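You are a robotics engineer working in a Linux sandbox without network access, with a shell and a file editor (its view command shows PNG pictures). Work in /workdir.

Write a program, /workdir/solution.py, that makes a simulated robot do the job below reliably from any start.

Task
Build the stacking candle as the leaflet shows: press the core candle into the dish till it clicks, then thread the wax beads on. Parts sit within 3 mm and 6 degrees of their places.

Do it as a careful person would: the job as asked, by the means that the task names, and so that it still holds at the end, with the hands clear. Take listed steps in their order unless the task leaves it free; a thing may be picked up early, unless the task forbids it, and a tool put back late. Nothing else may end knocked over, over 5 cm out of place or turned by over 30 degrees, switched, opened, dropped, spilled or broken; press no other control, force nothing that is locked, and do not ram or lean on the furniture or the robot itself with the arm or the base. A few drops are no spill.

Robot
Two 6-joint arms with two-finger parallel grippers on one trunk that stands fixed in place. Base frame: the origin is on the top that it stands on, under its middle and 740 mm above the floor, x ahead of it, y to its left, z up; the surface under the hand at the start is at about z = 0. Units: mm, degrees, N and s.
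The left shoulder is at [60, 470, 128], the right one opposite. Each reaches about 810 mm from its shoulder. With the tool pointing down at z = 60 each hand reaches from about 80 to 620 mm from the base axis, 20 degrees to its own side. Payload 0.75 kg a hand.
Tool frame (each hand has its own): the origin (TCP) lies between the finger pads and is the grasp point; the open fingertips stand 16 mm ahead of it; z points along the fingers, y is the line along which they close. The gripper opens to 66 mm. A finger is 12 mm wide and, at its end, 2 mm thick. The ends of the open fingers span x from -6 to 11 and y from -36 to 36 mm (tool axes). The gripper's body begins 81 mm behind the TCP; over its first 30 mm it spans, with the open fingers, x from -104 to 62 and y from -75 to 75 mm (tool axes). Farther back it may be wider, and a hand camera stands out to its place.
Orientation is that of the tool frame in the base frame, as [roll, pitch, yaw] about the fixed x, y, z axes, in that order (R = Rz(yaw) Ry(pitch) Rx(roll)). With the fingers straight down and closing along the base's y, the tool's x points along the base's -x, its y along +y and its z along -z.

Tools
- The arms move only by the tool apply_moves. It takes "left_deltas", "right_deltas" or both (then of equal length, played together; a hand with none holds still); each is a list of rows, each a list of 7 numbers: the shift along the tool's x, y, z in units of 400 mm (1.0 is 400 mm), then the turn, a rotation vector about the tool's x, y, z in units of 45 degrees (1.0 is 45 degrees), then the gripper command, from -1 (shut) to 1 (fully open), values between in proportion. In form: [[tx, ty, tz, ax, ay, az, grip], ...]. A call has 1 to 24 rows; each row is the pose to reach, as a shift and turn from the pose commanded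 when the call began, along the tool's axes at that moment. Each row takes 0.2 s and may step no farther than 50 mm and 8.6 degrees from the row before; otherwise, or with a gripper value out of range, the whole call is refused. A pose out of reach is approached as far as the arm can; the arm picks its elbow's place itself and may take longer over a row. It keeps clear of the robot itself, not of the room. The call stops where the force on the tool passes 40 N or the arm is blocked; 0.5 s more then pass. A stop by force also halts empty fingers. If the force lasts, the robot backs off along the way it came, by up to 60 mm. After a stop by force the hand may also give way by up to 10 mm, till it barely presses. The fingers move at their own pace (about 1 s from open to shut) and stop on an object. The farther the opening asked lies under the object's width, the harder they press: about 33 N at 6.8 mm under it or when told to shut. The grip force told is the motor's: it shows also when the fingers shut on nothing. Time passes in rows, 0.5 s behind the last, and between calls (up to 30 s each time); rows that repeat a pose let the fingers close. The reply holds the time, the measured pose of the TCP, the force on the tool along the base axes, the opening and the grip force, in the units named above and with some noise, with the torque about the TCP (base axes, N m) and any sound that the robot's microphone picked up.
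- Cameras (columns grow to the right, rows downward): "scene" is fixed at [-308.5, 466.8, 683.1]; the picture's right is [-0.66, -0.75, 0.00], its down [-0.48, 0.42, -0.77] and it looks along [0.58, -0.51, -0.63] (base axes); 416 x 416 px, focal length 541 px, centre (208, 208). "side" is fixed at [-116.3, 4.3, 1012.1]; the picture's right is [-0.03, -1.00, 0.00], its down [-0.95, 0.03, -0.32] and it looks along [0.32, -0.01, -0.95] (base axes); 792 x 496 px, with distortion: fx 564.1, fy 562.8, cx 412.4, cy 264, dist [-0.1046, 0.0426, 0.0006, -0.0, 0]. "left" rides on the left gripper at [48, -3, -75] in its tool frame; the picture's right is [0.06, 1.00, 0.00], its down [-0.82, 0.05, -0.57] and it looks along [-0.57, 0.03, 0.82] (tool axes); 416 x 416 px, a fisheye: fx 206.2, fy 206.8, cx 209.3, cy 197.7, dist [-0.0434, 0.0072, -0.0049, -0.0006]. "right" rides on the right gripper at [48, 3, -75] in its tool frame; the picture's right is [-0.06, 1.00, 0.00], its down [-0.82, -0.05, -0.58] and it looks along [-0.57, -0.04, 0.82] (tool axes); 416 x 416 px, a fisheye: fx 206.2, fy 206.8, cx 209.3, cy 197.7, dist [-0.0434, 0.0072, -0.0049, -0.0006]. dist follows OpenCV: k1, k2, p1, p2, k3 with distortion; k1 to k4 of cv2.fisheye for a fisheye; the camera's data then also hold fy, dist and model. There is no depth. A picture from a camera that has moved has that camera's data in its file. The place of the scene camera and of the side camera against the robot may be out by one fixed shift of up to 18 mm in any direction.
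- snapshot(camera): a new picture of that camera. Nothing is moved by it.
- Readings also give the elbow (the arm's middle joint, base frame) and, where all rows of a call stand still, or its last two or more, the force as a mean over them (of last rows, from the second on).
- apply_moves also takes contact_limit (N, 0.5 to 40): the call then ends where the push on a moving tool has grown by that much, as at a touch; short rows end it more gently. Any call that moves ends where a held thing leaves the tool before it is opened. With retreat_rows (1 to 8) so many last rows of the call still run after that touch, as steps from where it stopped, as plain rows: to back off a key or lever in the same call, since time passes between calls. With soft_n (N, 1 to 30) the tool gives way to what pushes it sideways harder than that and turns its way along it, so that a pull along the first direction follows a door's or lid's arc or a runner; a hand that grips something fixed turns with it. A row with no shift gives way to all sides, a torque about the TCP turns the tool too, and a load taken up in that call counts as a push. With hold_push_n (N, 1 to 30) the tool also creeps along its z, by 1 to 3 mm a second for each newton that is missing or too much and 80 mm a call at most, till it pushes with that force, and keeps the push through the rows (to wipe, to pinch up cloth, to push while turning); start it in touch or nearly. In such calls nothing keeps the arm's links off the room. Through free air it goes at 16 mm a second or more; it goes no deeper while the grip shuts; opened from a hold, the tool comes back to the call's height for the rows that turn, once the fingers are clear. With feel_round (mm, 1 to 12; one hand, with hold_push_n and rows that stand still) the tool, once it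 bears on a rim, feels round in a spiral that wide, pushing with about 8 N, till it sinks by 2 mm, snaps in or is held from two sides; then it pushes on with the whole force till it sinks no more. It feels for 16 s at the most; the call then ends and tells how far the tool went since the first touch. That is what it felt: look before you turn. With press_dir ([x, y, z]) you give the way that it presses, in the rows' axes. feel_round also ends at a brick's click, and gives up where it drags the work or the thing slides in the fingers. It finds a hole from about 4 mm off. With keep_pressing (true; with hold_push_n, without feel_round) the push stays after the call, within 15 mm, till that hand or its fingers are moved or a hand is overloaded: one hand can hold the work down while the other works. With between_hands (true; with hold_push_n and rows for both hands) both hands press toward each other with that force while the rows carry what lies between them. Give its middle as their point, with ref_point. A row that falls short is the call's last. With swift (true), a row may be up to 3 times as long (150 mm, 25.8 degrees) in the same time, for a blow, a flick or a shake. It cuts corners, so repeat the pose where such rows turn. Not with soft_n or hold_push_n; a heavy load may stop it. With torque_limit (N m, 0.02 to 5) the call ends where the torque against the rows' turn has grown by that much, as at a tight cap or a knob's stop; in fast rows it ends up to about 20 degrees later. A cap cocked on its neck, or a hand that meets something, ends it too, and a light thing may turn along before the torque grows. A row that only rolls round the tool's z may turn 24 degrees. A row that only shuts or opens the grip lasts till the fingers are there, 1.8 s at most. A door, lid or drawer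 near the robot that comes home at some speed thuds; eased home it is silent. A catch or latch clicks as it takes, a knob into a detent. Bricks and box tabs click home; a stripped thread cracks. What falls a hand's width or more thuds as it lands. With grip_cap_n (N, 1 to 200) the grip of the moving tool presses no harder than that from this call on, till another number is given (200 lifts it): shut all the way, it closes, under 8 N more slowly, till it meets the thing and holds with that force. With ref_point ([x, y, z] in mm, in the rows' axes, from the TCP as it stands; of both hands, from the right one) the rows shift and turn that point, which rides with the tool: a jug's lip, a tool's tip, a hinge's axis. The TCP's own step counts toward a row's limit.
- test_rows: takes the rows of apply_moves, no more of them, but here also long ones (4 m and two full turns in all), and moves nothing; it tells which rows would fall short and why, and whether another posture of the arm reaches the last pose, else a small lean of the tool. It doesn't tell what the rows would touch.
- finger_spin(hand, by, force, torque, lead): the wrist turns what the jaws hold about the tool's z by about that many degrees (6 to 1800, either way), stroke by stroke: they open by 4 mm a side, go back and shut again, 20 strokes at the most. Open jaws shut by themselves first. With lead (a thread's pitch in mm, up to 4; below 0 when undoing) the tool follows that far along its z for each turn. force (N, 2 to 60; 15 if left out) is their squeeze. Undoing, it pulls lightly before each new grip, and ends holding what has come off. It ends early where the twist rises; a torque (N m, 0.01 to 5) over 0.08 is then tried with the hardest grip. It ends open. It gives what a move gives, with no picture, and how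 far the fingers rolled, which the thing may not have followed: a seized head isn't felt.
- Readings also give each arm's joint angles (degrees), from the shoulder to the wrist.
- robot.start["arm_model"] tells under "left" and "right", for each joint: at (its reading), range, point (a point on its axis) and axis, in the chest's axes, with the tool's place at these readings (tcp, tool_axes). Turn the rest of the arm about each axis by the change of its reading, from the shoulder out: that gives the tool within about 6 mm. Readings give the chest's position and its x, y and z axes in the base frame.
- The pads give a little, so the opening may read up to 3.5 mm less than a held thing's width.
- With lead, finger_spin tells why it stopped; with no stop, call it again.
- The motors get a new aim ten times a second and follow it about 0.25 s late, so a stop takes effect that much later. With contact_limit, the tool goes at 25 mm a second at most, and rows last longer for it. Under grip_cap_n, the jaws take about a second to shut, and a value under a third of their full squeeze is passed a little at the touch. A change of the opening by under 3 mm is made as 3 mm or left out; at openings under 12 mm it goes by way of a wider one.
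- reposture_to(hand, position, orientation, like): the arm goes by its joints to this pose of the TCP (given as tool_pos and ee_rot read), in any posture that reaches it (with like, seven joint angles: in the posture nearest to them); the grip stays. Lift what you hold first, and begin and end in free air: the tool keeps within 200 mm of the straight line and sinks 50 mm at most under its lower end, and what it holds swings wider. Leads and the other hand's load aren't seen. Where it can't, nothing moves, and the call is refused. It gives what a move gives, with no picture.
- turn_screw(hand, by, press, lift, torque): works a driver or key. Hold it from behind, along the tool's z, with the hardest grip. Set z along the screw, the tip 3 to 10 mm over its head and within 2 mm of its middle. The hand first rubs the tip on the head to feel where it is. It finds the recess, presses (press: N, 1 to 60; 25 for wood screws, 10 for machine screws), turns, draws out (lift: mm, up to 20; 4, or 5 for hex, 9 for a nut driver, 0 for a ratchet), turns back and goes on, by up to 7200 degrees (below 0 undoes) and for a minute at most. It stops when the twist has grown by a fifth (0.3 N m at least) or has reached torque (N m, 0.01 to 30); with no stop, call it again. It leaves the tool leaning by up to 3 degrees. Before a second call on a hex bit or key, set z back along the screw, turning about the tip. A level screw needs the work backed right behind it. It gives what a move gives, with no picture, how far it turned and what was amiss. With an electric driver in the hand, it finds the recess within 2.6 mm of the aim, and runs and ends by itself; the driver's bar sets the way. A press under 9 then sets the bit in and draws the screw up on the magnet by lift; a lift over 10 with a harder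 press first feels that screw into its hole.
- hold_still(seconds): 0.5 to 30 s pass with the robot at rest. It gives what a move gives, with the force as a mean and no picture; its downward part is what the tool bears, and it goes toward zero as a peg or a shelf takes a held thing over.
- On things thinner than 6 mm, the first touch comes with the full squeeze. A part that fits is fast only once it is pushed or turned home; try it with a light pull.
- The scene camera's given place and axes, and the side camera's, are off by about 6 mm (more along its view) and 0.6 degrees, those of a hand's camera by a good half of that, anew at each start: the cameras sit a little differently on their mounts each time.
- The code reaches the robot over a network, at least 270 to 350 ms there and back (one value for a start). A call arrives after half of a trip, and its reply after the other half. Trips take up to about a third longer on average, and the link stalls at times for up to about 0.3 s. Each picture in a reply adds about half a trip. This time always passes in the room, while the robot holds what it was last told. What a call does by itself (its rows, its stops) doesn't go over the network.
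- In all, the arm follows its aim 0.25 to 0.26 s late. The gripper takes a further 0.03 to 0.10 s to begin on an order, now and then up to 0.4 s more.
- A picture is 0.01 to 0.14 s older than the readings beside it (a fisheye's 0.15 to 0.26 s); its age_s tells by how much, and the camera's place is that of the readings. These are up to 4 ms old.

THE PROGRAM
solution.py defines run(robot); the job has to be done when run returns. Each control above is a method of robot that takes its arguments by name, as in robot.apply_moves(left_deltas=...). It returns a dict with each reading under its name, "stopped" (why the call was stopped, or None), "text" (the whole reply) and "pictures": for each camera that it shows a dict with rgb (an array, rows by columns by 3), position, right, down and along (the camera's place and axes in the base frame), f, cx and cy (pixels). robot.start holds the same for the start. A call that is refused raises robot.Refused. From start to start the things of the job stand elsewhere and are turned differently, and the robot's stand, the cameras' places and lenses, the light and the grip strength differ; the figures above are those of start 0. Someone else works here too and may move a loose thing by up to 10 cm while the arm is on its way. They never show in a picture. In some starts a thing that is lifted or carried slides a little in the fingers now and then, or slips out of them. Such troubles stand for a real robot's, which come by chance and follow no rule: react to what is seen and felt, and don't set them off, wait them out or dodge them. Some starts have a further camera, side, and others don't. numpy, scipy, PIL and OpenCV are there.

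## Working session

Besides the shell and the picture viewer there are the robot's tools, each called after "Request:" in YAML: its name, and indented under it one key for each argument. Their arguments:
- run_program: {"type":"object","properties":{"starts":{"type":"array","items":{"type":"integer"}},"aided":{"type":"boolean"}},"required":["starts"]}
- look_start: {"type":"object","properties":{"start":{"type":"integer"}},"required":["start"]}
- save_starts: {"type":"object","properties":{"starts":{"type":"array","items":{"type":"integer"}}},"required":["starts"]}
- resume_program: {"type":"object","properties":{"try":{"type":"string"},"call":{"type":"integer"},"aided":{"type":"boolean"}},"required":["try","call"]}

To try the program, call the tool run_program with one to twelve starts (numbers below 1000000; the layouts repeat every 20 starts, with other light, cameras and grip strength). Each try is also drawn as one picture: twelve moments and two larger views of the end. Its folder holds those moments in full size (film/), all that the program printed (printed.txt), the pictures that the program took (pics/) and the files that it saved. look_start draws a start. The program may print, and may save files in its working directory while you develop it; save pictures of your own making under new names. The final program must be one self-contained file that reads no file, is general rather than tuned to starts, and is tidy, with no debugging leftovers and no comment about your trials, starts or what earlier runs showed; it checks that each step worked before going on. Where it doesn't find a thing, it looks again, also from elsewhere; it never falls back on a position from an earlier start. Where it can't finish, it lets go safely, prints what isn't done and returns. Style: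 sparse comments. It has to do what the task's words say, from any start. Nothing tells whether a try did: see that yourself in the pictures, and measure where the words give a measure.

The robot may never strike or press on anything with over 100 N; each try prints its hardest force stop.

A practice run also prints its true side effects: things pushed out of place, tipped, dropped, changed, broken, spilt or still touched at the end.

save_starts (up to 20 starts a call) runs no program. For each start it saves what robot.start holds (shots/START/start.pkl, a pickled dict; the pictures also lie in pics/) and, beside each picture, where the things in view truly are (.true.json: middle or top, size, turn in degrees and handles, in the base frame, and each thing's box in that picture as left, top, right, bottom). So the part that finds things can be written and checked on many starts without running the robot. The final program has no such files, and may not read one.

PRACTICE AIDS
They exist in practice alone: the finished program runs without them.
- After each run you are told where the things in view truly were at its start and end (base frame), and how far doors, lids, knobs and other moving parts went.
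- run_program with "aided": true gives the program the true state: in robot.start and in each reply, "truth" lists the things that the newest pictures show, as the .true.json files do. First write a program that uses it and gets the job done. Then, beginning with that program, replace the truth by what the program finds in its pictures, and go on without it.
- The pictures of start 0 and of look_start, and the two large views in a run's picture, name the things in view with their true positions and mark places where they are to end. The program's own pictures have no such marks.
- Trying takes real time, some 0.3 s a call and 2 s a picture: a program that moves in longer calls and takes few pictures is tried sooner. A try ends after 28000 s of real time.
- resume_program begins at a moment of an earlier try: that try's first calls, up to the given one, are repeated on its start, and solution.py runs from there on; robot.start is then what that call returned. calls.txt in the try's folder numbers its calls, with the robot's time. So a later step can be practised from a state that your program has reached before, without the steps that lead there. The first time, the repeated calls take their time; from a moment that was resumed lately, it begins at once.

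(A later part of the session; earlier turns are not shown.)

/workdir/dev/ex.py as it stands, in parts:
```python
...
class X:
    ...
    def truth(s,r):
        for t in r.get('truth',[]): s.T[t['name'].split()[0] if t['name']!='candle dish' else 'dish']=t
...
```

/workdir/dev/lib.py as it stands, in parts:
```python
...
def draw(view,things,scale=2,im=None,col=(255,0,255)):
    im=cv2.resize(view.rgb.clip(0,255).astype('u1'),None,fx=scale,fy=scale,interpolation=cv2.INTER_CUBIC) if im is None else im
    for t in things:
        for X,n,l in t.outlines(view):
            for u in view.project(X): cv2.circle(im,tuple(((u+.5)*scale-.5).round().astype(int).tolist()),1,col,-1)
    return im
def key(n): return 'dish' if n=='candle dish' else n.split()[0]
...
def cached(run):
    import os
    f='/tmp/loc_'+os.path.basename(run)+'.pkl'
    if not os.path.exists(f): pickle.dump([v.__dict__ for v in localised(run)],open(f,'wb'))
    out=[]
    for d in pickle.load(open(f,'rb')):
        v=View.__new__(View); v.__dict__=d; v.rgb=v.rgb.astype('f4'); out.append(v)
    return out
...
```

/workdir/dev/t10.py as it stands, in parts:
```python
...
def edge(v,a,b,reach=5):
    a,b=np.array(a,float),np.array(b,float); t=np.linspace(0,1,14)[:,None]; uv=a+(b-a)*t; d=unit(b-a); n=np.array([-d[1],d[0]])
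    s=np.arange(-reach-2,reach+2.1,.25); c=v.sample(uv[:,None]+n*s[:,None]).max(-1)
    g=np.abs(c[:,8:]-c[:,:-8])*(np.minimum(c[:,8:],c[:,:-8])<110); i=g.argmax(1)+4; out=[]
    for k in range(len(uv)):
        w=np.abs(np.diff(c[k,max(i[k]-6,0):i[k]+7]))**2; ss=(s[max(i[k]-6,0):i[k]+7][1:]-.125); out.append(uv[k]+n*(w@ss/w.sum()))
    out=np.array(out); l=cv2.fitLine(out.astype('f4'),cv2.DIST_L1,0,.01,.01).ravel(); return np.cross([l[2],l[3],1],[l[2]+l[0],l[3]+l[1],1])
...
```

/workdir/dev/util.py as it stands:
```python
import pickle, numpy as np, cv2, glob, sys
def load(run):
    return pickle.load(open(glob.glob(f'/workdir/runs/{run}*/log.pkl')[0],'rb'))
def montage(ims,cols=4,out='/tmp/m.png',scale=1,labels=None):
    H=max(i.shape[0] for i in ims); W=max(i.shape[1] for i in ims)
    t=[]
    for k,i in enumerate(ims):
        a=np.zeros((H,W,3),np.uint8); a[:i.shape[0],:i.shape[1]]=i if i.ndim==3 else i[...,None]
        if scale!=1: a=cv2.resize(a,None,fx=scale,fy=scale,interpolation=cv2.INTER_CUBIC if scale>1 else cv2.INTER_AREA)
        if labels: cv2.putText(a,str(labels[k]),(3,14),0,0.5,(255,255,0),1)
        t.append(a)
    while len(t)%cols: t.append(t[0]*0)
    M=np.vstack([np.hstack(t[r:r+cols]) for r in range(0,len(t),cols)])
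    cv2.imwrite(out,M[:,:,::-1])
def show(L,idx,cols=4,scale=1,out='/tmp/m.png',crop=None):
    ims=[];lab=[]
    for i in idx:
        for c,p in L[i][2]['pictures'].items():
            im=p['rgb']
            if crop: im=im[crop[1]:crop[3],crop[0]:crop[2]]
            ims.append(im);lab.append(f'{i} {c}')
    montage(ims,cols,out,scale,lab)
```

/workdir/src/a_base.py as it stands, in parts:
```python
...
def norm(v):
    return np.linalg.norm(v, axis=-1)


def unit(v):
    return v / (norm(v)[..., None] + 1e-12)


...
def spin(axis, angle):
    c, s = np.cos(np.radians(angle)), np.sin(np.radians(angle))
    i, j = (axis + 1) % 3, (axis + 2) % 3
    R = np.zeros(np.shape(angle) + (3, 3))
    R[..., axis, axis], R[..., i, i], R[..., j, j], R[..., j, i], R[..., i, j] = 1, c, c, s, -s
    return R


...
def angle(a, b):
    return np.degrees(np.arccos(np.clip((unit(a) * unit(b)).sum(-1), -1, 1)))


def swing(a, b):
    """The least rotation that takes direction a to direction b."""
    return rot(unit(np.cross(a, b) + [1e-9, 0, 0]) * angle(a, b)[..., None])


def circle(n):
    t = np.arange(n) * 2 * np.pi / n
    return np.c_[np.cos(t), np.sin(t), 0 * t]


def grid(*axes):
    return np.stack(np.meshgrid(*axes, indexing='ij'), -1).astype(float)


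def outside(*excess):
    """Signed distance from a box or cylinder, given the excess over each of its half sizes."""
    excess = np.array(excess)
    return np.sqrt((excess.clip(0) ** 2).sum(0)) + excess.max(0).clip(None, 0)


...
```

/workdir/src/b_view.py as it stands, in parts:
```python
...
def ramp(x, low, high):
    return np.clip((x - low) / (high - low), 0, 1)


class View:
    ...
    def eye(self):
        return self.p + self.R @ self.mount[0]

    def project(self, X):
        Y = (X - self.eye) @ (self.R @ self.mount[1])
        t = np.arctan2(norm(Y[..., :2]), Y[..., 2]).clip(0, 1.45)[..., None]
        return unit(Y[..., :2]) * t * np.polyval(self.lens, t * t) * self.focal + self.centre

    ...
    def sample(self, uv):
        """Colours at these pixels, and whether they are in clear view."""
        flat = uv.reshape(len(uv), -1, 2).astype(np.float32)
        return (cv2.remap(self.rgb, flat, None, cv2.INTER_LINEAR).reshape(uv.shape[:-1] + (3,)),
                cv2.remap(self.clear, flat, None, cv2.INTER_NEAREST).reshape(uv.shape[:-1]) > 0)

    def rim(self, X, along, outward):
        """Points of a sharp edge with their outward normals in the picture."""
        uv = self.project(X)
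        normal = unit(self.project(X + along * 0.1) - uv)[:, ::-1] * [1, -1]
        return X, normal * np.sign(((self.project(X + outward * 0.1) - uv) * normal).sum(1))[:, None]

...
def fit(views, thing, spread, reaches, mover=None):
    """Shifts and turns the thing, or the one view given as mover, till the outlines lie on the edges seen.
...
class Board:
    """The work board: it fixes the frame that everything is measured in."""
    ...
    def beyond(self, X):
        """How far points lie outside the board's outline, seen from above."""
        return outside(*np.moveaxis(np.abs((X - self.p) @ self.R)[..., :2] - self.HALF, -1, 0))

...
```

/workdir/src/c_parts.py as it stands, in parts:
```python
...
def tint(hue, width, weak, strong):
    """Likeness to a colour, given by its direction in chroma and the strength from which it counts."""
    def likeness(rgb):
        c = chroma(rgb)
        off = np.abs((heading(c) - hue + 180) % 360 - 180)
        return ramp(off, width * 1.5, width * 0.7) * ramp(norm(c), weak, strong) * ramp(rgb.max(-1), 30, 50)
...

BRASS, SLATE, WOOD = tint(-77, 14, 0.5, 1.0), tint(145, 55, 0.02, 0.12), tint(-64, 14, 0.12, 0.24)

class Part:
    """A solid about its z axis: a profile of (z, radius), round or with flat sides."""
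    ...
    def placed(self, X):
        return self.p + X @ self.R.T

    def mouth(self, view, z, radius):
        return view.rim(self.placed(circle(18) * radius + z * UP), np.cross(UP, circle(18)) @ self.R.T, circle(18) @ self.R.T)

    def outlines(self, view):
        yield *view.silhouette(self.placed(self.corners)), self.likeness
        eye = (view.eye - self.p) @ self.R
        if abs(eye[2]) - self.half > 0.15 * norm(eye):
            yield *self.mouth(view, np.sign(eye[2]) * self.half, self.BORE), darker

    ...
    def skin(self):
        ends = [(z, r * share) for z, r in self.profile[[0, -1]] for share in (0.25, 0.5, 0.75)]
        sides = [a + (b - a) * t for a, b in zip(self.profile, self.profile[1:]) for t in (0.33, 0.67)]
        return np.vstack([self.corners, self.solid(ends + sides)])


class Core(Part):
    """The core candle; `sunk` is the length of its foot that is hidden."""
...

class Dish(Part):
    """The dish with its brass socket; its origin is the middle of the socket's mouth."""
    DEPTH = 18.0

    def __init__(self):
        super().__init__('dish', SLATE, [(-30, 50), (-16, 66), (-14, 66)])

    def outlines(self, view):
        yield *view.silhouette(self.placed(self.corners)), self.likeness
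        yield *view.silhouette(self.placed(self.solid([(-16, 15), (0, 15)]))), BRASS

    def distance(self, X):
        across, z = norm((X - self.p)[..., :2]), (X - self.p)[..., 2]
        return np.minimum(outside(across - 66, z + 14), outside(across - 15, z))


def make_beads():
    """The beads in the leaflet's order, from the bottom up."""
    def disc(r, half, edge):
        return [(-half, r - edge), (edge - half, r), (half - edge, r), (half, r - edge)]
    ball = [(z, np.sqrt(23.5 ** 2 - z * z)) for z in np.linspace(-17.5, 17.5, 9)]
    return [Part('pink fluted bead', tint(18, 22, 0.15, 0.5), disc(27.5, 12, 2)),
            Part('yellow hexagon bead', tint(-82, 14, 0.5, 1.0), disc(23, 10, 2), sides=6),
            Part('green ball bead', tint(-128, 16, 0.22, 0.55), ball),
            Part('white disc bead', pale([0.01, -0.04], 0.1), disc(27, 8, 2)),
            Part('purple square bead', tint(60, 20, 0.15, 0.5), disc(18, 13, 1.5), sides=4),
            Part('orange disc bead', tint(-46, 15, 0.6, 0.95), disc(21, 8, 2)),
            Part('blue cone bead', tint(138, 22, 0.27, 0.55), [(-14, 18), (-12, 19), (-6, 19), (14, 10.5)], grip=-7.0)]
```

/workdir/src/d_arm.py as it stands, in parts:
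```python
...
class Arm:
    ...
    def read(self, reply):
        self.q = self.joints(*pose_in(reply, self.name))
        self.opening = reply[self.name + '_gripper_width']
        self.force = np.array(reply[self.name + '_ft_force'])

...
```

```bash
cd /workdir; python - <<'E'
s=open('src/c_parts.py').read()
a=s.index('class Dish(Part)'); b=s.index('def make_beads')
s=s[:a]+'''class Dish(Part):
    """The dish with its brass socket, and the core once that is in; the origin is the socket's mouth."""
    HEIGHT, DEPTH, RIM, SOCKET = 30.0, 18.0, 65.7, 16.0

    def __init__(self):
        super().__init__('dish', SLATE, [(-self.HEIGHT, 50), (-9, self.RIM)])
        self.core, self.covered = None, False

    def outlines(self, view):
        yield *self.edge(view, -9, self.RIM, 48), self.likeness
        if not self.covered:
            yield *self.edge(view, 0, self.SOCKET, 24), BRASS
        if self.core:
            self.core.p, self.core.R = self.placed((self.core.half - self.DEPTH) * UP), self.R
            yield from self.core.outlines(view)

    def distance(self, X):
        across, z = norm((X - self.p)[..., :2]), (X - self.p)[..., 2]
        return np.minimum(outside(across - self.RIM, z + 9), outside(across - self.SOCKET, z))


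'''+s[b:]
s=s.replace('''    def mouth(self, view, z, radius):
        return view.rim(self.placed(circle(18) * radius + z * UP), np.cross(UP, circle(18)) @ self.R.T, circle(18) @ self.R.T)
''','''    def edge(self, view, z, radius, count):
        ring = circle(count)
        return view.rim(self.placed(ring * radius + z * UP), np.cross(UP, ring) @ self.R.T, ring @ self.R.T)
''').replace("self.mouth(view, np.sign(eye[2]) * self.half, self.BORE), darker","self.edge(view, np.sign(eye[2]) * self.half, self.BORE, 18), darker")
open('src/c_parts.py','w').write(s)
E
cat > src/e_scene.py <<'E'


# ---------------------------------------------------------------- the scene

def ring_kernel(shape, size):
    """A filter that answers to a patch with nothing like it around; shape gives the distance from the patch."""
    d = shape(grid(*[np.arange(-size, size + 1) * Scene.CELL] * 2))
    inner, outer = d < 0, (d > 7) & (d < 20)
    return inner / inner.sum() - outer / outer.sum()


class Scene:
    """Where the board, the parts and the obstacles are."""
    CELL, VOXEL, CORNER = 4, 10, np.array([-100, -700, 0])
    MAST, REACH = 50.0, 200.0

    def __init__(self):
        self.board = self.room = None
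        self.dish, self.core, self.beads = Dish(), Core(), make_beads()
        self.holder = Part('holder', WOOD, [(-11, 22), (11, 22)])
        self.cells = grid(range(-60, 640, self.CELL), range(-560, 560, self.CELL), [0])[:, :, 0]

    def things(self, skip=()):
        return [t for t in (self.dish, self.core, self.holder, *self.beads) if t.p is not None and t not in skip]

    def distance(self, X, skip=()):
        """How far points are from everything, with a few millimetres kept around the parts."""
        d = norm(X[..., :2]) - self.MAST
        if self.room is None:
            return np.minimum(d, X[..., 2] - 235)
        d = np.minimum(d, self.board.distance(X))
        at = np.moveaxis((X - self.CORNER) / self.VOXEL, -1, 0)
        d = np.minimum(d, ndimage.map_coordinates(self.room, at, order=1, mode='nearest'))
        for thing in self.things(skip):
            d = np.minimum(d, thing.distance(X) - 3)
        return d

    def carve(self, views):
        """Maps what else stands around: a place is free from the height at which bare table or board shows through."""
        X = self.CORNER + grid(range(83), range(141), range(40)) * self.VOXEL
        low, free = X[:, :, :28], False
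        for view in views:
            bright = view.rgb.max(-1)
            green = (self.board.likeness(view.rgb) > 0.5) & (view.clear > 0)
            if green.sum() < 2000:
                continue
            rgb, clear = view.sample(view.project(self.cells[self.board.beyond(self.cells) < 0][:, None]))
            shade = np.median(rgb[clear].max(-1)) if clear.sum() > 100 else np.median(bright[green])
            bare = green & (bright < 1.35 * shade) | (TABLE(view.rgb) > 0.5) & (bright > 0.6 * shade)
            bare = ndimage.minimum_filter(ndimage.median_filter(bare & (view.clear > 0), 3), 4).astype(np.uint8)
            uv = view.project(low).reshape(len(low), -1, 2).astype(np.float32)
            steep = angle(low - view.eye, -UP) < 68
            free |= (cv2.remap(bare, uv, None, cv2.INTER_NEAREST).reshape(steep.shape) > 0) & steep
        solid = np.zeros(X.shape[:3], bool)
        solid[:, :, :28] = ~np.logical_or.accumulate(free, 2)
        solid &= solid[:, :, 4:5] & (self.board.beyond(X[:, :, :1]) > 10)
        for bead in self.beads:
            if bead.p is not None:
                solid &= norm((X[:, :, :1] - bead.p)[..., :2]) > bead.radius + 15
        self.solid = solid
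        self.room = (ndimage.distance_transform_edt(~solid) - 1) * self.VOXEL

    def rest(self, part):
        """Lets the part down on the board or the table; over the board's edge it leans."""
        if part is self.dish:
            part.p, part.R = np.r_[part.p[:2], Board.TOP + part.HEIGHT], np.eye(3)
            return
        axis = part.R[:, 2]
        standing = abs(axis[2]) > 0.6
        level = swing(axis, UP * np.sign(axis[2]) if standing else axis * [1, 1, 0]) @ part.R
        outward = unit(self.board.beyond(part.p + np.eye(3)) - self.board.beyond(part.p - np.eye(3)))
        R = rot(np.cross(UP, outward) * np.arange(0, 40 if standing else 1)[:, None]) @ level
        X = part.p * [1, 1, 0] + part.skin() @ inv(R)
        z = (np.where(self.board.beyond(X) < 1, Board.TOP, 0) - X[..., 2]).max(1)
        best = np.argmin(z + 0.02 * np.arange(len(z)))
        part.p, part.R = np.r_[part.p[:2], z[best]], R[best]

    def examine(self, part, views, reach=10):
        """Fits a part that rests near where it is thought to be. Returns how well it matches."""
        for reaches, doubt in ((np.geomspace(reach * 1.5, 5, 3), reach), ((4, 3), 2)):
            self.rest(part)
            leaning = 2 < angle(part.R[:, 2], UP) % 90 < 88
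            lean = 5 if leaning or (doubt > 2 and abs(self.board.beyond(part.p)) < 12) else 0.3
            turn = 20 if part.sides or abs(part.R[2, 2]) < 0.6 else 0.01
            share, matched, _ = fit(views, part, [doubt, doubt, 0.3 + lean / 4, lean, lean, turn], reaches)
        return share * min(matched / 14, 1)

    def votes(self, part, views, z, kernels):
        """For each kernel, how much the views speak for the part at each cell."""
        X, total, weight = self.cells + z * UP, 0, 0.15
        for view in views:
            rgb, clear = view.sample(view.project(X))
            sight = clear * ramp(angle(X - view.eye, -UP), 80, 40)
            total, weight = total + part.likeness(rgb) * sight, weight + sight
        return np.array([cv2.filter2D(total / weight, -1, k, borderType=cv2.BORDER_CONSTANT) for k in kernels])

    def guesses(self, part, views, fallen):
        """Likely poses of a part, from its colour."""
        upright = [spin(2, a) for a in (np.arange(3) * 120 / part.sides if part.sides else [0])]
        lying = [aim(a, 90) for a in range(0, 360, 10)]
        if part is self.core and fallen:
            bars = [ring_kernel(lambda X: outside(*np.moveaxis(np.abs(X @ R[:2, [2, 1]]) - [100, 5], -1, 0)), 31) for R in lying[:18]]
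            maps, poses = self.votes(part, views, 17, bars), [[R, -R * [1, -1, 1]] for R in lying[:18]]
        elif part is self.core:
            dot = [ring_kernel(lambda X: norm(X) - 5, 7)]
            maps, poses = np.mean([self.votes(part, views, z, dot) for z in range(50, 181, 26)], 0), [upright]
        else:
            disc = [ring_kernel(lambda X: norm(X) - 0.45 * part.width, 20)]
            others = ([] if part.reversible else [FLIP]) + lying[:18 if part.reversible else 36:3] if fallen else []
            maps, poses = self.votes(part, views, 22, disc), [upright + others]
        allowed = (self.board.beyond(self.cells) < self.REACH) & (norm(self.cells) > self.MAST + 10)
        for other in self.things((part, self.holder, self.dish) if fallen or part is self.core else (part,)):
            allowed &= norm((self.cells - other.p)[..., :2]) > min(other.radius, 25)
        for _ in range(3):
            k, i, j = np.unravel_index(np.argmax(maps * allowed), maps.shape)
            if maps[k, i, j] < 0.12:
                return
            allowed &= norm(self.cells - self.cells[i, j]) > 35
            for R in poses[k]:
                yield self.cells[i, j] + 22 * UP, R, maps[k, i, j]

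    def seek(self, part, views, fallen=False):
        """Looks for a part anywhere in these views. Tells whether it was found."""
        before, found = (part.p, part.R), []
        for part.p, part.R, vote in list(self.guesses(part, views, fallen)):
            near = sorted(views, key=lambda v: norm(v.eye - part.p) + 1000 * (not v.shows(part.p)))[:3]
            share = self.examine(part, [v for v in near if v.shows(part.p)] or near)
            found.append((share + 0.3 * vote + 0.08 * (part.R[2, 2] > 0.6), share, part.p, part.R))
        _, share, *pose = max(found, key=lambda f: f[0], default=(0, 0))
        self.dbg = [(round(f[0], 2), round(f[1], 2)) for f in found]
        part.p, part.R = pose if share > 0.35 else before
        return share > 0.35
E
python - <<'E'
s=open('/workdir/src/b_view.py').read()
s=s.replace('''    def rim(self, X, along, outward):''','''    def shows(self, X):
        return self.sample(self.project(X)[None, None])[1].item()

    def rim(self, X, along, outward):''')
open('/workdir/src/b_view.py','w').write(s)
s=open('/workdir/src/c_parts.py').read()
s=s.replace("BRASS, SLATE, WOOD = tint(-77, 14, 0.5, 1.0), tint(145, 55, 0.02, 0.12), tint(-64, 14, 0.12, 0.24)","BRASS, SLATE, TABLE = tint(-77, 14, 0.5, 1.0), tint(145, 55, 0.02, 0.12), tint(-64, 14, 0.12, 0.24)")
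open('/workdir/src/c_parts.py','w').write(s)
s=open('/workdir/src/e_scene.py').read()
s=s.replace("Part('holder', WOOD,","Part('holder', TABLE,")
open('/workdir/src/e_scene.py','w').write(s)
E
cd dev; cat > t19.py <<'E'
from lib import *
for run in sorted(glob.glob('/workdir/runs/007_*')):
    V=cached(run); print(run,[(v.h[0],v.ok,tuple(v.p.round().astype(int).tolist())) for v in V if v.p[2]>200])
E
python t19.py
```

```text
/workdir/runs/007_start0 [('l', True, (300, 273, 314)), ('l', True, (179, 213, 317)), ('l', True, (326, 155, 301)), ('l', True, (403, 192, 292)), ('l', True, (247, 76, 301)), ('l', True, (246, 56, 298)), ('l', True, (286, 33, 290)), ('l', True, (274, -3, 301)), ('l', True, (295, 28, 300)), ('l', True, (317, -25, 279)), ('l', True, (316, -23, 282)), ('l', True, (315, -23, 284)), ('l', True, (314, -20, 295)), ('l', True, (315, -20, 294)), ('l', True, (315, -21, 290)), ('l', True, (328, 195, 248)), ('l', True, (328, 197, 251)), ('r', True, (291, -277, 315)), ('r', True, (175, -214, 319)), ('r', True, (324, -157, 302)), ('r', True, (400, -194, 293)), ('r', True, (243, -76, 305)), ('r', True, (244, -57, 305)), ('r', True, (285, -34, 292)), ('r', True, (275, 0, 306)), ('r', True, (292, -28, 302)), ('r', True, (315, 21, 306)), ('r', True, (314, 20, 298)), ('r', True, (314, 20, 298))]
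/workdir/runs/007_start10 [('l', True, (314, 280, 306)), ('l', True, (182, 209, 318)), ('l', True, (327, 153, 300)), ('l', True, (405, 188, 293)), ('l', True, (246, 71, 300)), ('l', True, (244, 50, 300)), ('l', True, (284, 26, 292)), ('l', True, (274, -8, 302)), ('l', True, (293, 22, 304)), ('l', True, (315, -31, 304)), ('l', True, (314, -28, 299)), ('l', True, (314, -27, 298)), ('l', True, (314, -28, 297)), ('l', True, (317, -32, 280)), ('l', True, (316, -31, 281)), ('l', True, (269, 192, 249)), ('l', True, (264, 191, 256)), ('r', True, (284, -284, 309)), ('r', True, (182, -219, 317)), ('r', True, (329, -162, 302)), ('r', True, (402, -200, 291)), ('r', True, (251, -85, 300)), ('r', True, (250, -63, 298)), ('r', True, (292, -37, 284)), ('r', True, (279, -2, 294)), ('r', True, (299, -33, 297)), ('r', True, (317, 15, 287)), ('r', True, (317, 16, 286)), ('r', True, (317, 17, 286))]
/workdir/runs/007_start13 [('l', True, (296, 278, 314)), ('l', True, (175, 212, 319)), ('l', True, (322, 158, 301)), ('l', True, (401, 195, 292)), ('l', True, (245, 78, 301)), ('l', True, (245, 58, 302)), ('l', True, (286, 36, 290)), ('l', True, (276, 0, 305)), ('l', True, (294, 29, 300)), ('l', True, (318, -23, 304)), ('l', True, (316, -20, 294)), ('l', True, (316, -21, 291)), ('l', True, (318, -25, 274)), ('l', True, (318, -24, 273)), ('l', True, (317, -20, 288)), ('l', True, (333, 180, 280)), ('l', True, (333, 184, 282)), ('r', True, (297, -282, 272)), ('r', True, (182, -216, 279)), ('r', True, (330, -159, 265)), ('r', True, (404, -196, 252)), ('r', True, (252, -79, 265)), ('r', True, (250, -59, 264)), ('r', True, (290, -34, 250)), ('r', True, (277, 1, 263)), ('r', True, (299, -28, 265)), ('r', True, (324, 38, 253)), ('r', True, (326, 40, 241)), ('r', True, (326, 42, 233))]
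/workdir/runs/007_start19 [('l', True, (298, 283, 314)), ('l', True, (178, 213, 316)), ('l', True, (326, 157, 302)), ('l', True, (401, 195, 292)), ('l', True, (248, 80, 302)), ('l', True, (249, 60, 301)), ('l', True, (288, 34, 290)), ('l', True, (276, 0, 302)), ('l', True, (296, 30, 303)), ('l', True, (315, -18, 297)), ('l', True, (316, -19, 297)), ('l', True, (318, -23, 280)), ('l', True, (318, -23, 276)), ('l', True, (317, -21, 284)), ('l', True, (318, -22, 281)), ('l', True, (313, 154, 245)), ('l', True, (313, 156, 250)), ('r', True, (301, -286, 271)), ('r', True, (182, -222, 277)), ('r', True, (328, -162, 261)), ('r', True, (402, -200, 251)), ('r', True, (250, -84, 262)), ('r', True, (249, -65, 261)), ('r', True, (290, -39, 247)), ('r', True, (279, -4, 260)), ('r', True, (300, -35, 261)), ('r', True, (327, 35, 251)), ('r', True, (327, 34, 250)), ('r', True, (327, 35, 249))]
/workdir/runs/007_start2 [('l', True, (287, 285, 308)), ('l', True, (185, 224, 314)), ('l', True, (329, 167, 301)), ('l', True, (403, 203, 288)), ('l', True, (253, 89, 299)), ('l', True, (254, 69, 300)), ('l', True, (294, 43, 282)), ('l', True, (280, 8, 295)), ('l', True, (301, 39, 295)), ('l', True, (321, -9, 288)), ('l', True, (320, -8, 289)), ('l', True, (320, -8, 287)), ('l', True, (320, -8, 287)), ('l', True, (320, -9, 287)), ('l', True, (320, -9, 288)), ('l', True, (345, 176, 245)), ('l', True, (346, 179, 242)), ('r', True, (328, -285, 276)), ('r', True, (195, -217, 274)), ('r', True, (336, -158, 258)), ('r', True, (409, -197, 246)), ('r', True, (254, -76, 253)), ('r', True, (255, -57, 254)), ('r', True, (292, -32, 241)), ('r', True, (277, 3, 246)), ('r', True, (301, -25, 260)), ('r', False, (327, 43, 245)), ('r', True, (325, 43, 236)), ('r', True, (325, 42, 235))]
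/workdir/runs/007_start24 [('l', True, (283, 283, 317)), ('l', True, (182, 222, 319)), ('l', True, (329, 163, 305)), ('l', True, (404, 197, 292)), ('l', True, (252, 84, 304)), ('l', True, (251, 63, 305)), ('l', True, (290, 39, 290)), ('l', True, (278, 4, 303)), ('l', True, (300, 36, 302)), ('l', True, (318, -12, 297)), ('l', True, (318, -11, 296)), ('l', True, (318, -11, 295)), ('l', True, (318, -10, 295)), ('l', True, (320, -14, 284)), ('l', True, (318, -10, 295)), ('l', True, (297, 170, 248)), ('l', True, (297, 172, 248)), ('r', True, (288, -278, 275)), ('r', True, (173, -214, 281)), ('r', True, (324, -159, 266)), ('r', True, (399, -195, 257)), ('r', True, (245, -78, 266)), ('r', True, (243, -58, 265)), ('r', True, (285, -33, 256)), ('r', True, (274, 1, 267)), ('r', True, (293, -28, 265)), ('r', True, (324, 43, 258)), ('r', True, (321, 39, 252)), ('r', True, (323, 42, 246))]
/workdir/runs/007_start38 [('l', True, (303, 279, 317)), ('l', True, (179, 215, 321)), ('l', True, (324, 157, 305)), ('l', True, (400, 193, 297)), ('l', True, (245, 76, 305)), ('l', True, (245, 57, 303)), ('l', True, (284, 32, 296)), ('l', True, (273, -2, 304)), ('l', True, (293, 27, 307)), ('l', True, (309, -18, 300)), ('l', True, (310, -19, 300)), ('l', True, (310, -19, 301)), ('l', True, (311, -19, 300)), ('l', True, (313, -23, 283)), ('l', True, (314, -24, 278)), ('l', True, (293, 166, 253)), ('l', True, (290, 166, 259)), ('r', True, (297, -282, 316)), ('r', True, (176, -221, 321)), ('r', True, (325, -161, 306)), ('r', True, (403, -198, 294)), ('r', True, (249, -84, 307)), ('r', True, (247, -63, 307)), ('r', True, (288, -38, 293)), ('r', True, (277, -4, 309)), ('r', True, (296, -35, 303)), ('r', True, (316, 13, 299)), ('r', True, (317, 15, 299)), ('r', True, (318, 15, 299))]
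/workdir/runs/007_start7 [('l', True, (291, 280, 316)), ('l', True, (173, 216, 318)), ('l', True, (323, 160, 303)), ('l', True, (398, 196, 294)), ('l', True, (245, 82, 304)), ('l', True, (244, 61, 304)), ('l', True, (285, 36, 292)), ('l', True, (274, 3, 307)), ('l', True, (293, 32, 301)), ('l', True, (320, -17, 294)), ('l', True, (313, -16, 292)), ('l', True, (312, -14, 297)), ('l', True, (313, -15, 297)), ('l', True, (314, -16, 295)), ('l', True, (315, -19, 278)), ('l', True, (268, 134, 249)), ('l', True, (271, 137, 248)), ('r', True, (305, -290, 309)), ('r', True, (199, -219, 314)), ('r', True, (342, -162, 298)), ('r', True, (413, -198, 285)), ('r', True, (263, -82, 296)), ('r', True, (260, -59, 297)), ('r', True, (303, -32, 279)), ('r', True, (286, 1, 285)), ('r', True, (312, -30, 299)), ('r', True, (320, 12, 278)), ('r', True, (324, 18, 268)), ('r', True, (325, 19, 264))]
```

```bash
cd /workdir/dev; cat > t19.py <<'E'
from lib import *
ims=[]
for run in sorted(glob.glob('/workdir/runs/007_*')):
    V=cached(run); S=Scene(); S.board=V[0].board
    W=[v for h in('left','right') for v in [v for v in V if v.h==h][:5]]
    T=V[9].truth; t0=time.time(); o=''
    for part in [S.dish,S.core]+S.beads:
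        ok=S.seek(part,W); k=key(part.name); t=T[k]
        if not ok: o+=f'\n  {k} MISSING {S.dbg}'; continue
        c=part.p-(15*UP if k=='dish' else 0)
        o+=f'\n  {k:7s}{c-t["centre"]} tilt {angle(part.R[:,2],UP):.0f}/{t["tilt"]} {S.dbg}'
    t1=time.time(); S.carve(W); print(run[-8:],round(t1-t0,1),round(time.time()-t1,1),o)
    H=S.solid.sum(2)[::-1,::-1]; im=cv2.applyColorMap((H*9).astype('u1'),cv2.COLORMAP_TURBO)[:,:,::-1]; im=cv2.resize(im,None,fx=4,fy=4,interpolation=0).copy()
    for k,t in T.items(): cv2.circle(im,(int((700-t['centre'][1])*.4+2),int((720-t['centre'][0])*.4+2)),3,(255,255,255),1)
    ims.append(im)
montage(ims,2)
E
python t19.py | cut -c1-150
```

```text
7_start0 2.5 1.1 
  dish   [-0.31 -0.24 -0.16] tilt 0/0 [(np.float64(1.06), np.float64(0.81)), (np.float64(1.0), np.float64(0.85)), (np.float64(0.25), np.float64(0.11))
  core MISSING [(np.float64(0.39), np.float64(0.16)), (np.float64(0.17), np.float64(0.0)), (np.float64(0.24), np.float64(0.09))]
  pink   [-1.49 -1.56 -0.18] tilt 21/20 [(np.float64(1.29), np.float64(0.92))]
  yellow [-1.25 -0.36 -0.04] tilt 0/0 [(np.float64(1.15), np.float64(0.79)), (np.float64(1.15), np.float64(0.79)), (np.float64(1.15), np.float64(0.79)
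  green  [-0.21 -0.06 -0.52] tilt 0/0 [(np.float64(1.25), np.float64(0.91))]
  white  [ 0.19 -0.68  0.89] tilt 15/16 [(np.float64(1.11), np.float64(0.81)), (np.float64(0.43), np.float64(0.18)), (np.float64(0.42), np.float64(0.1
  purple [-2.23  0.13 -0.05] tilt 0/0 [(np.float64(1.17), np.float64(0.83)), (np.float64(1.17), np.float64(0.83)), (np.float64(1.17), np.float64(0.83)
  orange [ 1.38 -0.97  0.03] tilt 0/0 [(np.float64(1.19), np.float64(0.84)), (np.float64(0.42), np.float64(0.29)), (np.float64(0.36), np.float64(0.24)
  blue   [-1.42 -2.14 -0.06] tilt 0/0 [(np.float64(1.25), np.float64(0.91)), (np.float64(0.36), np.float64(0.19))]
_start10 2.1 1.0 
  dish   [-0.66  0.05  0.03] tilt 0/0 [(np.float64(1.07), np.float64(0.83)), (np.float64(0.96), np.float64(0.82)), (np.float64(0.96), np.float64(0.83)
  core MISSING [(np.float64(0.28), np.float64(0.09)), (np.float64(0.18), np.float64(0.0)), (np.float64(0.18), np.float64(0.0))]
  pink   [-1.71  1.32 -0.04] tilt 0/0 [(np.float64(1.17), np.float64(0.81))]
  yellow [3.15 1.54 0.  ] tilt 0/0 [(np.float64(1.06), np.float64(0.71)), (np.float64(1.06), np.float64(0.71)), (np.float64(1.06), np.float64(0.71)), 
  green  [-0.87  1.35 -0.62] tilt 0/0 [(np.float64(1.21), np.float64(0.88))]
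  white  [-0.5   1.64  0.12] tilt 0/0 [(np.float64(0.95), np.float64(0.69)), (np.float64(0.44), np.float64(0.19)), (np.float64(0.41), np.float64(0.16)
  purple [-0.22 -0.07  0.01] tilt 0/0 [(np.float64(1.24), np.float64(0.92)), (np.float64(1.24), np.float64(0.92)), (np.float64(1.24), np.float64(0.92)
  orange [3.34 0.63 4.77] tilt 14/0 [(np.float64(0.95), np.float64(0.64)), (np.float64(0.37), np.float64(0.24)), (np.float64(0.35), np.float64(0.23))]
  blue   [-1.19  0.34  0.01] tilt 0/0 [(np.float64(1.26), np.float64(0.91)), (np.float64(0.41), np.float64(0.25))]
_start13 2.3 1.0 
  dish   [-0.4  -0.1  -0.19] tilt 0/0 [(np.float64(1.12), np.float64(0.86)), (np.float64(0.27), np.float64(0.11)), (np.float64(1.06), np.float64(0.9))
  core MISSING [(np.float64(0.26), np.float64(0.05)), (np.float64(0.22), np.float64(0.06)), (np.float64(0.36), np.float64(0.2))]
  pink   [ 0.22 -0.34 -0.11] tilt 0/0 [(np.float64(1.15), np.float64(0.8))]
  yellow [-1.65  0.34  0.05] tilt 0/0 [(np.float64(1.07), np.float64(0.77)), (np.float64(1.06), np.float64(0.77)), (np.float64(1.07), np.float64(0.77)
  green  [ 0.25 -0.26 -0.57] tilt 0/0 [(np.float64(1.29), np.float64(0.95))]
  white  [-1.12  1.35  0.1 ] tilt 0/0 [(np.float64(1.08), np.float64(0.77)), (np.float64(0.41), np.float64(0.16)), (np.float64(0.42), np.float64(0.18)
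  purple [ 0.73  0.11 -0.06] tilt 0/0 [(np.float64(1.18), np.float64(0.86)), (np.float64(1.18), np.float64(0.86)), (np.float64(1.18), np.float64(0.85)
  orange [-0.05 -0.12 -0.03] tilt 0/0 [(np.float64(1.05), np.float64(0.7)), (np.float64(0.38), np.float64(0.26))]
  blue   [ 0.54  0.5  -0.03] tilt 0/0 [(np.float64(1.21), np.float64(0.86)), (np.float64(0.37), np.float64(0.2))]
_start19 2.5 1.0 
  dish   [-0.34  0.31 -0.18] tilt 0/0 [(np.float64(1.05), np.float64(0.79)), (np.float64(0.94), np.float64(0.79)), (np.float64(0.27), np.float64(0.13)
  core MISSING [(np.float64(0.34), np.float64(0.14)), (np.float64(0.25), np.float64(0.09)), (np.float64(0.22), np.float64(0.05))]
  pink   [ 0.64 -0.07 -0.04] tilt 0/0 [(np.float64(1.24), np.float64(0.89))]
  yellow [ 0.13 -0.26  0.05] tilt 0/0 [(np.float64(1.16), np.float64(0.81)), (np.float64(1.16), np.float64(0.81)), (np.float64(1.16), np.float64(0.81)
  green  [0.94 0.25 0.22] tilt 19/15 [(np.float64(1.28), np.float64(0.94))]
  white  [ 0.58  0.99 -0.37] tilt 16/16 [(np.float64(1.13), np.float64(0.83)), (np.float64(0.42), np.float64(0.18)), (np.float64(0.41), np.float64(0.1
  purple [-0.5   0.48 -0.03] tilt 0/0 [(np.float64(1.15), np.float64(0.81)), (np.float64(1.15), np.float64(0.81)), (np.float64(1.16), np.float64(0.83)
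  orange [-0.22  0.52 -0.43] tilt 23/22 [(np.float64(1.09), np.float64(0.76)), (np.float64(0.41), np.float64(0.27)), (np.float64(0.32), np.float64(0.1
  blue   [ 0.56  0.51 -0.18] tilt 37/37 [(np.float64(1.24), np.float64(0.89)), (np.float64(0.35), np.float64(0.18))]
7_start2 2.6 1.0 
  dish   [ 0.1   0.75 -0.12] tilt 0/0 [(np.float64(1.12), np.float64(0.85)), (np.float64(1.01), np.float64(0.86)), (np.float64(1.0), np.float64(0.85))
  core MISSING [(np.float64(0.38), np.float64(0.17)), (np.float64(0.28), np.float64(0.12)), (np.float64(0.24), np.float64(0.08))]
  pink   [ 1.74 -0.38  0.63] tilt 24/23 [(np.float64(1.23), np.float64(0.89))]
  yellow [ 0.09 -0.15 -0.07] tilt 0/0 [(np.float64(1.15), np.float64(0.81)), (np.float64(1.15), np.float64(0.81)), (np.float64(1.1), np.float64(0.75))
  green  [ 1.09  0.28 -0.51] tilt 0/0 [(np.float64(1.25), np.float64(0.93))]
  white  [-0.17  0.11  1.84] tilt 16/16 [(np.float64(1.0), np.float64(0.73)), (np.float64(0.42), np.float64(0.16)), (np.float64(0.43), np.float64(0.19
  purple [0.54 0.11 0.08] tilt 0/0 [(np.float64(0.99), np.float64(0.67)), (np.float64(0.99), np.float64(0.67)), (np.float64(0.99), np.float64(0.67))]
  orange [-0.22  0.44 -0.06] tilt 0/0 [(np.float64(1.04), np.float64(0.71)), (np.float64(0.41), np.float64(0.28)), (np.float64(0.3), np.float64(0.18))
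  blue   [0.95 0.23 0.03] tilt 0/0 [(np.float64(0.94), np.float64(0.66)), (np.float64(0.34), np.float64(0.19))]
_start24 2.5 1.0 
  dish   [-1.    0.31  0.02] tilt 0/0 [(np.float64(1.13), np.float64(0.88)), (np.float64(1.0), np.float64(0.84)), (np.float64(1.02), np.float64(0.88))
  core MISSING [(np.float64(0.32), np.float64(0.1)), (np.float64(0.25), np.float64(0.1)), (np.float64(0.24), np.float64(0.08))]
  pink   [-0.46  0.14  0.08] tilt 0/0 [(np.float64(1.17), np.float64(0.82))]
  yellow [ 1.72 -0.38 -0.07] tilt 0/0 [(np.float64(1.02), np.float64(0.69)), (np.float64(0.99), np.float64(0.66)), (np.float64(0.98), np.float64(0.66)
  green  [ 0.07  0.15 -0.44] tilt 0/0 [(np.float64(1.2), np.float64(0.88))]
  white  [0.58 0.26 0.05] tilt 0/0 [(np.float64(1.04), np.float64(0.73)), (np.float64(0.42), np.float64(0.17)), (np.float64(0.43), np.float64(0.18))]
  purple [-1.15 -0.45  0.02] tilt 0/0 [(np.float64(1.13), np.float64(0.81)), (np.float64(1.13), np.float64(0.81)), (np.float64(1.13), np.float64(0.81)
  orange [ 0.47  0.55 -0.06] tilt 0/0 [(np.float64(1.07), np.float64(0.75)), (np.float64(0.41), np.float64(0.28)), (np.float64(0.38), np.float64(0.26)
  blue   [ 0.41  0.9  -0.02] tilt 0/0 [(np.float64(1.13), np.float64(0.79)), (np.float64(0.36), np.float64(0.21))]
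_start38 2.4 1.0 
  dish   [-0.64  0.23 -0.12] tilt 0/0 [(np.float64(0.86), np.float64(0.65)), (np.float64(0.77), np.float64(0.64)), (np.float64(0.78), np.float64(0.65)
  core MISSING [(np.float64(0.36), np.float64(0.15)), (np.float64(0.19), np.float64(0.03)), (np.float64(0.22), np.float64(0.06))]
  pink   [ 0.77  0.34 -0.45] tilt 25/21 [(np.float64(1.18), np.float64(0.87))]
  yellow [1.01 0.6  0.  ] tilt 0/0 [(np.float64(1.13), np.float64(0.78)), (np.float64(1.13), np.float64(0.78)), (np.float64(1.13), np.float64(0.78)), 
  green  [ 0.8   0.97 -0.51] tilt 0/0 [(np.float64(1.29), np.float64(0.97))]
  white  [-1.35  0.64  0.13] tilt 0/0 [(np.float64(1.08), np.float64(0.79)), (np.float64(0.42), np.float64(0.17)), (np.float64(0.42), np.float64(0.2))
  purple [ 1.59 -0.03  0.42] tilt 28/29 [(np.float64(1.29), np.float64(0.96)), (np.float64(1.29), np.float64(0.95)), (np.float64(1.29), np.float64(0.9
  orange [ 0.31 -0.51  0.02] tilt 0/0 [(np.float64(0.98), np.float64(0.65)), (np.float64(0.5), np.float64(0.35)), (np.float64(0.4), np.float64(0.25))]
  blue   [-0.35  1.29 -0.02] tilt 0/0 [(np.float64(1.2), np.float64(0.88)), (np.float64(0.36), np.float64(0.22))]
7_start7 2.2 0.9 
  dish   [ 0.16 -0.42 -0.17] tilt 0/0 [(np.float64(1.03), np.float64(0.79)), (np.float64(0.22), np.float64(0.08)), (np.float64(0.26), np.float64(0.12)
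  core MISSING [(np.float64(0.35), np.float64(0.13)), (np.float64(0.16), np.float64(0.02)), (np.float64(0.21), np.float64(0.07))]
  pink   [ 1.37 -1.15 -0.31] tilt 17/15 [(np.float64(1.28), np.float64(0.93))]
  yellow [ 0.27 -0.12 -0.08] tilt 0/0 [(np.float64(1.16), np.float64(0.82)), (np.float64(1.15), np.float64(0.81)), (np.float64(1.15), np.float64(0.82)
  green  [ 0.38 -1.18 -0.59] tilt 0/180 [(np.float64(1.06), np.float64(0.78))]
  white  [-0.75  0.04  0.09] tilt 0/0 [(np.float64(1.1), np.float64(0.79)), (np.float64(0.44), np.float64(0.18)), (np.float64(0.43), np.float64(0.19))
  purple [ 0.43 -0.82 -0.14] tilt 0/0 [(np.float64(1.15), np.float64(0.83)), (np.float64(1.16), np.float64(0.84)), (np.float64(1.16), np.float64(0.84)
  orange [-0.41 -0.97 -0.02] tilt 0/0 [(np.float64(1.01), np.float64(0.68)), (np.float64(0.39), np.float64(0.27)), (np.float64(0.34), np.float64(0.22)
  blue   [-0.33  0.39 -0.02] tilt 0/0 [(np.float64(0.92), np.float64(0.6)), (np.float64(0.35), np.float64(0.18))]
```

```bash
cd /workdir/dev; cat > t20.py <<'E'
from lib import *
import json
for s in range(20):
    T={}
    for f in glob.glob(f'/workdir/shots/{s}/pics/*.true.json'):
        for t in json.load(open(f))['things']: T[key(t['name'])]=t
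    print(s,' '.join(f"{k[:3]}{t['centre'][0]:.0f},{t['centre'][1]:.0f}"+(f"/{t['tilt']}" if t['tilt'] else '') for k,t in T.items() if k in('dish','core','pink','yellow','green','white','purple','orange','blue')))
ims=[]
for run in sorted(glob.glob('/workdir/runs/007_*'))[:4]:
    V=cached(run); S=Scene(); S.board=V[0].board
    W=[v for h in('left','right') for v in [v for v in V if v.h==h][:5]]
    print(V[9].truth['core']['centre'],[(p,round(float(v),2)) for p,R,v in S.guesses(S.core,W,False)])
    S.core.p=np.array(V[9].truth['core']['centre'],float)
    ims+=[draw(v,[S.core],1) for v in W[:3]]
montage(ims,6)
E
python t20.py
```

```text
0 dis296,50 pin371,-245/20 yel252,-121 gre170,33 whi162,257/16 pur207,-237 ora280,248 blu409,-60 cor381,171
1 dis300,-41 pin382,-304 yel209,299 gre180,-171 whi318,263 pur299,-218 ora154,-29/33 blu299,153 cor368,90
2 dis355,-31 pin482,-313/23 yel432,196 gre453,-141 whi197,149/16 pur323,-221 ora380,292 blu190,-198 cor425,99
3 dis279,30 pin254,-265/16 yel135,-47/21 gre254,164 whi340,325/17 pur219,-110 ora140,142 blu382,78 cor339,165
4 dis284,12 pin275,-155 yel136,-199 gre395,-126 whi300,258 pur285,-228 ora149,55 blu177,-57 cor339,149
5 dis276,-50 pin352,-230 yel344,244/14 gre107,-197 whi259,309 pur343,-320 ora299,111 blu425,-322 cor352,77
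6 dis273,43 pin322,-155 yel256,272 gre139,-170 whi338,363 pur278,-249/37 ora179,292 blu403,-40 cor325,181
7 dis238,-13 pin377,-296/15 yel104,69 gre15,-187/180 whi303,234 pur97,-73 ora174,158 blu352,67 cor317,112
8 dis296,41 pin310,-251/16 yel238,343/14 gre268,-109 whi413,63 pur231,-248/18 ora341,261 blu418,-125 cor372,168
9 dis261,-33 pin347,-227 yel105,153/22 gre227,-208 whi239,182 pur105,-211/25 ora283,71 blu418,-318/21 cor327,99
10 dis272,46 pin247,-115 yel235,253 gre150,-59 whi156,28 pur402,-62 ora105,318 blu318,-73 cor317,186
11 dis303,27 pin334,-176 yel438,304/25 gre140,39 whi341,299 pur137,-213/32 ora192,290 blu164,-150 cor379,154
12 dis274,-23 pin307,-153 yel159,229 gre157,-149 whi241,159 pur146,-266 ora319,274 blu123,-42/35 cor353,102
13 dis287,-46 pin166,-34 yel228,290 gre228,-163 whi320,296 pur365,-234 ora317,143 blu293,-190 cor368,77
14 dis288,2 pin414,-56 yel306,131 gre294,-104 whi127,17/14 pur149,-256 ora205,252 blu181,100 cor361,130
15 dis268,34 pin331,-167 yel198,215 gre85,-107/19 whi394,212 pur243,-263/23 ora133,36 blu398,-29 cor357,151
16 dis307,-46 pin447,-290 yel195,195 gre169,-37 whi135,111/15 pur224,-302 ora279,306 blu301,-154 cor367,88
17 dis334,-31 pin345,-180 yel447,-6 gre444,-184 whi360,302 pur209,22 ora235,217 blu163,-266/24 cor412,93
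18 dis298,-51 pin159,-212/21 yel379,-175 gre379,-311 whi303,206 pur455,-329/29 ora420,39 blu428,-66 cor359,83
19 dis337,-51 pin301,-187 yel324,147 gre176,125/15 whi426,240/16 pur215,-25 ora212,236/22 blu188,-166/37 cor407,79
[381.0, 171.0, 113.0] [(array([380., 172.,  22.]), 0.5), (array([ 32., -52.,  22.]), 0.3), (array([632.,  60.,  22.]), 0.26)]
[317.0, 186.0, 113.0] [(array([320., 188.,  22.]), 0.38), (array([ 44., -56.,  22.]), 0.34), (array([  28., -100.,   22.]), 0.32)]
[368.0, 77.0, 113.0] [(array([368.,  76.,  22.]), 0.42), (array([632.,  44.,  22.]), 0.28), (array([632., 156.,  22.]), 0.27)]
[407.0, 79.0, 113.0] [(array([404.,  80.,  22.]), 0.41), (array([632.,  76.,  22.]), 0.29), (array([632., -20.,  22.]), 0.29)]
```

View /tmp/m.png

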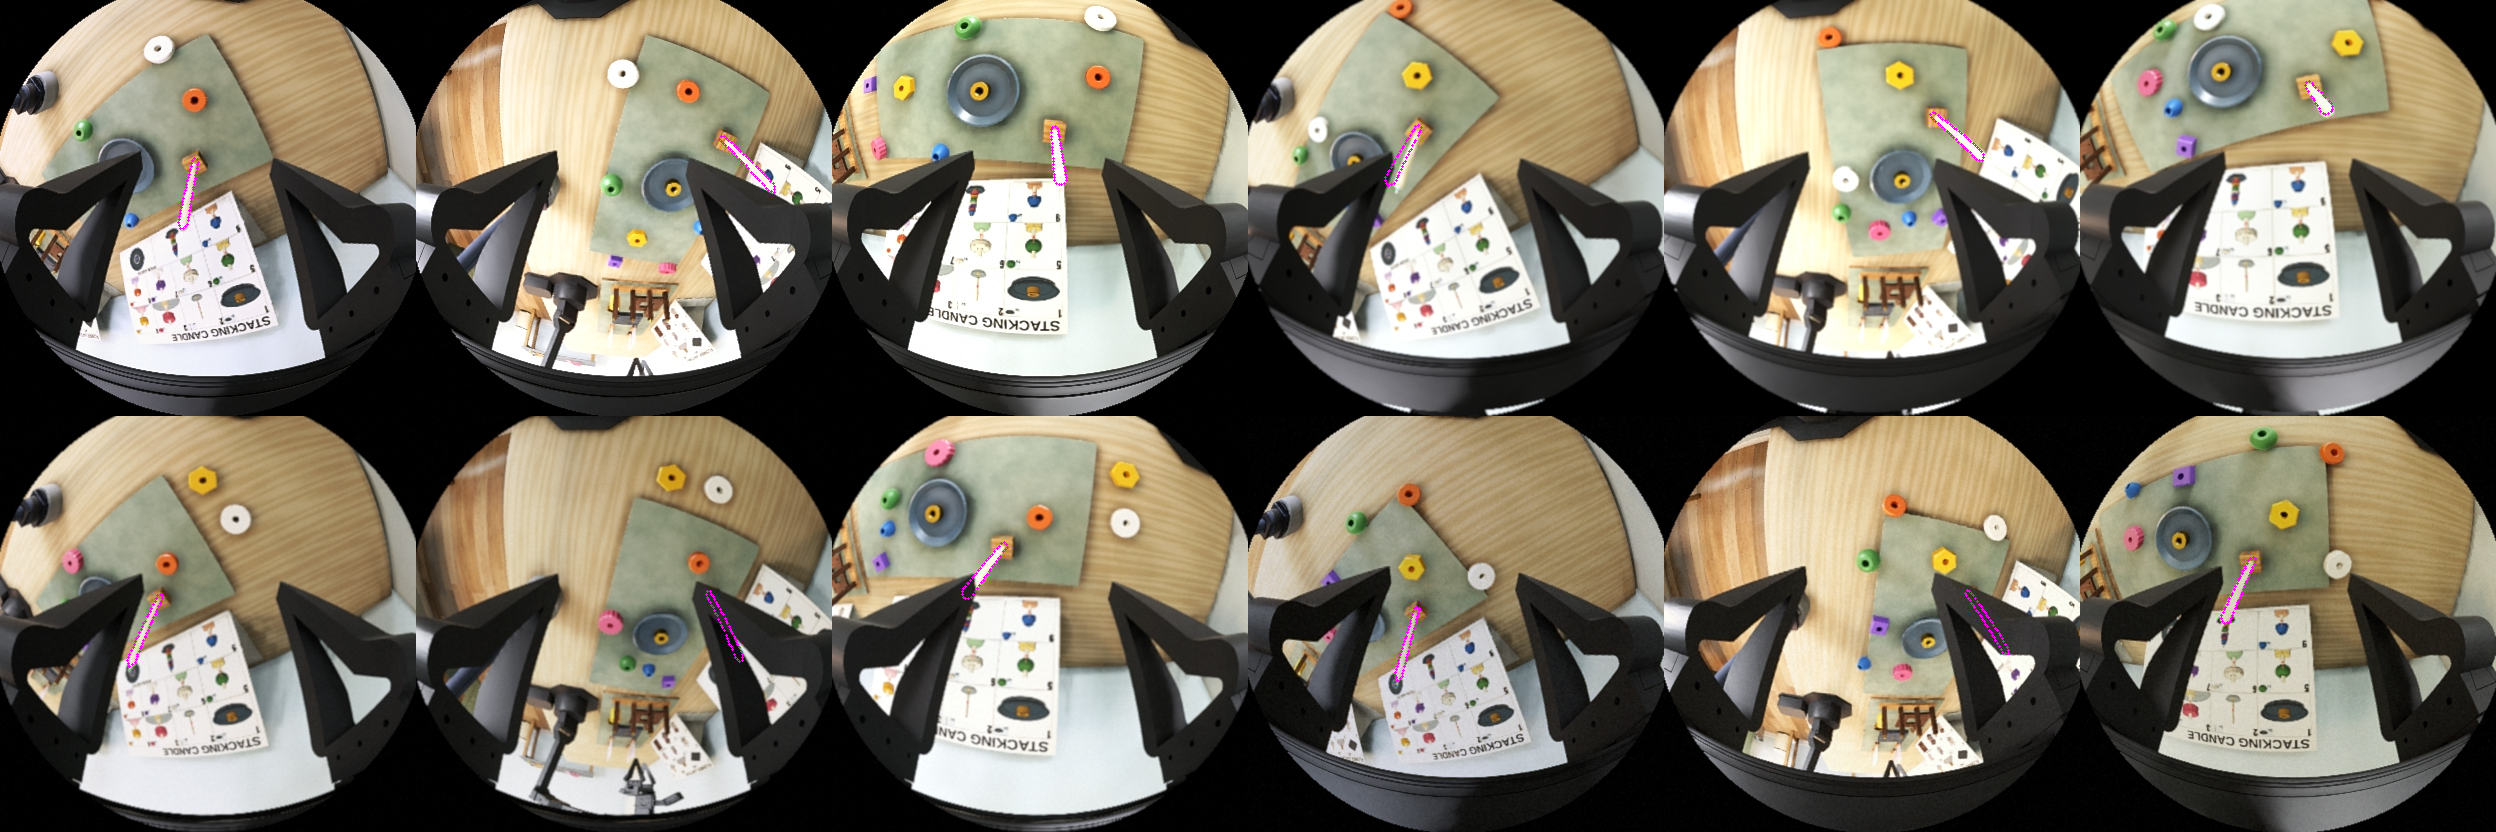

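```bash
cd /workdir; python - <<'E'
s=open('/workdir/src/e_scene.py').read()
s=s.replace("""        R = rot(np.cross(UP, outward) * np.arange(0, 40 if standing else 1)[:, None]) @ level
""","""        overhangs = standing and part is not self.core and self.board.beyond(part.p) > 0
        R = rot(np.cross(UP, outward) * np.arange(40 if overhangs else 1)[:, None]) @ level
""").replace("self.dbg = [(round(f[0], 2), round(f[1], 2)) for f in found]","self.dbg = np.array([f[1] for f in found])")
open('/workdir/src/e_scene.py','w').write(s)
E
cd dev; python t19.py | grep -E "core|start" | cut -c1-150
```

```text
7_start0 2.4 1.1 
  core   [ 0.1  -0.78  0.54] tilt 0/0 [0.63 0.03 0.07]
_start10 2.3 1.1 
  core   [4.28 2.39 0.48] tilt 0/0 [0.39 0.   0.  ]
_start13 2.5 1.0 
  core   [0.03 0.25 0.51] tilt 0/0 [0.52 0.05 0.14]
_start19 2.5 1.0 
  core   [-0.78 -0.51  0.53] tilt 0/0 [0.63 0.11 0.03]
7_start2 2.4 1.0 
  core   [-0.68  0.39  0.54] tilt 0/0 [0.58 0.1  0.09]
_start24 2.3 1.0 
  core   [0.9  0.21 0.57] tilt 0/0 [0.69 0.11 0.03]
_start38 2.5 1.0 
  core   [-1.18  0.47  0.51] tilt 0/0 [0.58 0.07 0.01]
7_start7 2.3 1.0 
  core   [-0.38  0.03  0.57] tilt 0/0 [0.65 0.01 0.02]
```

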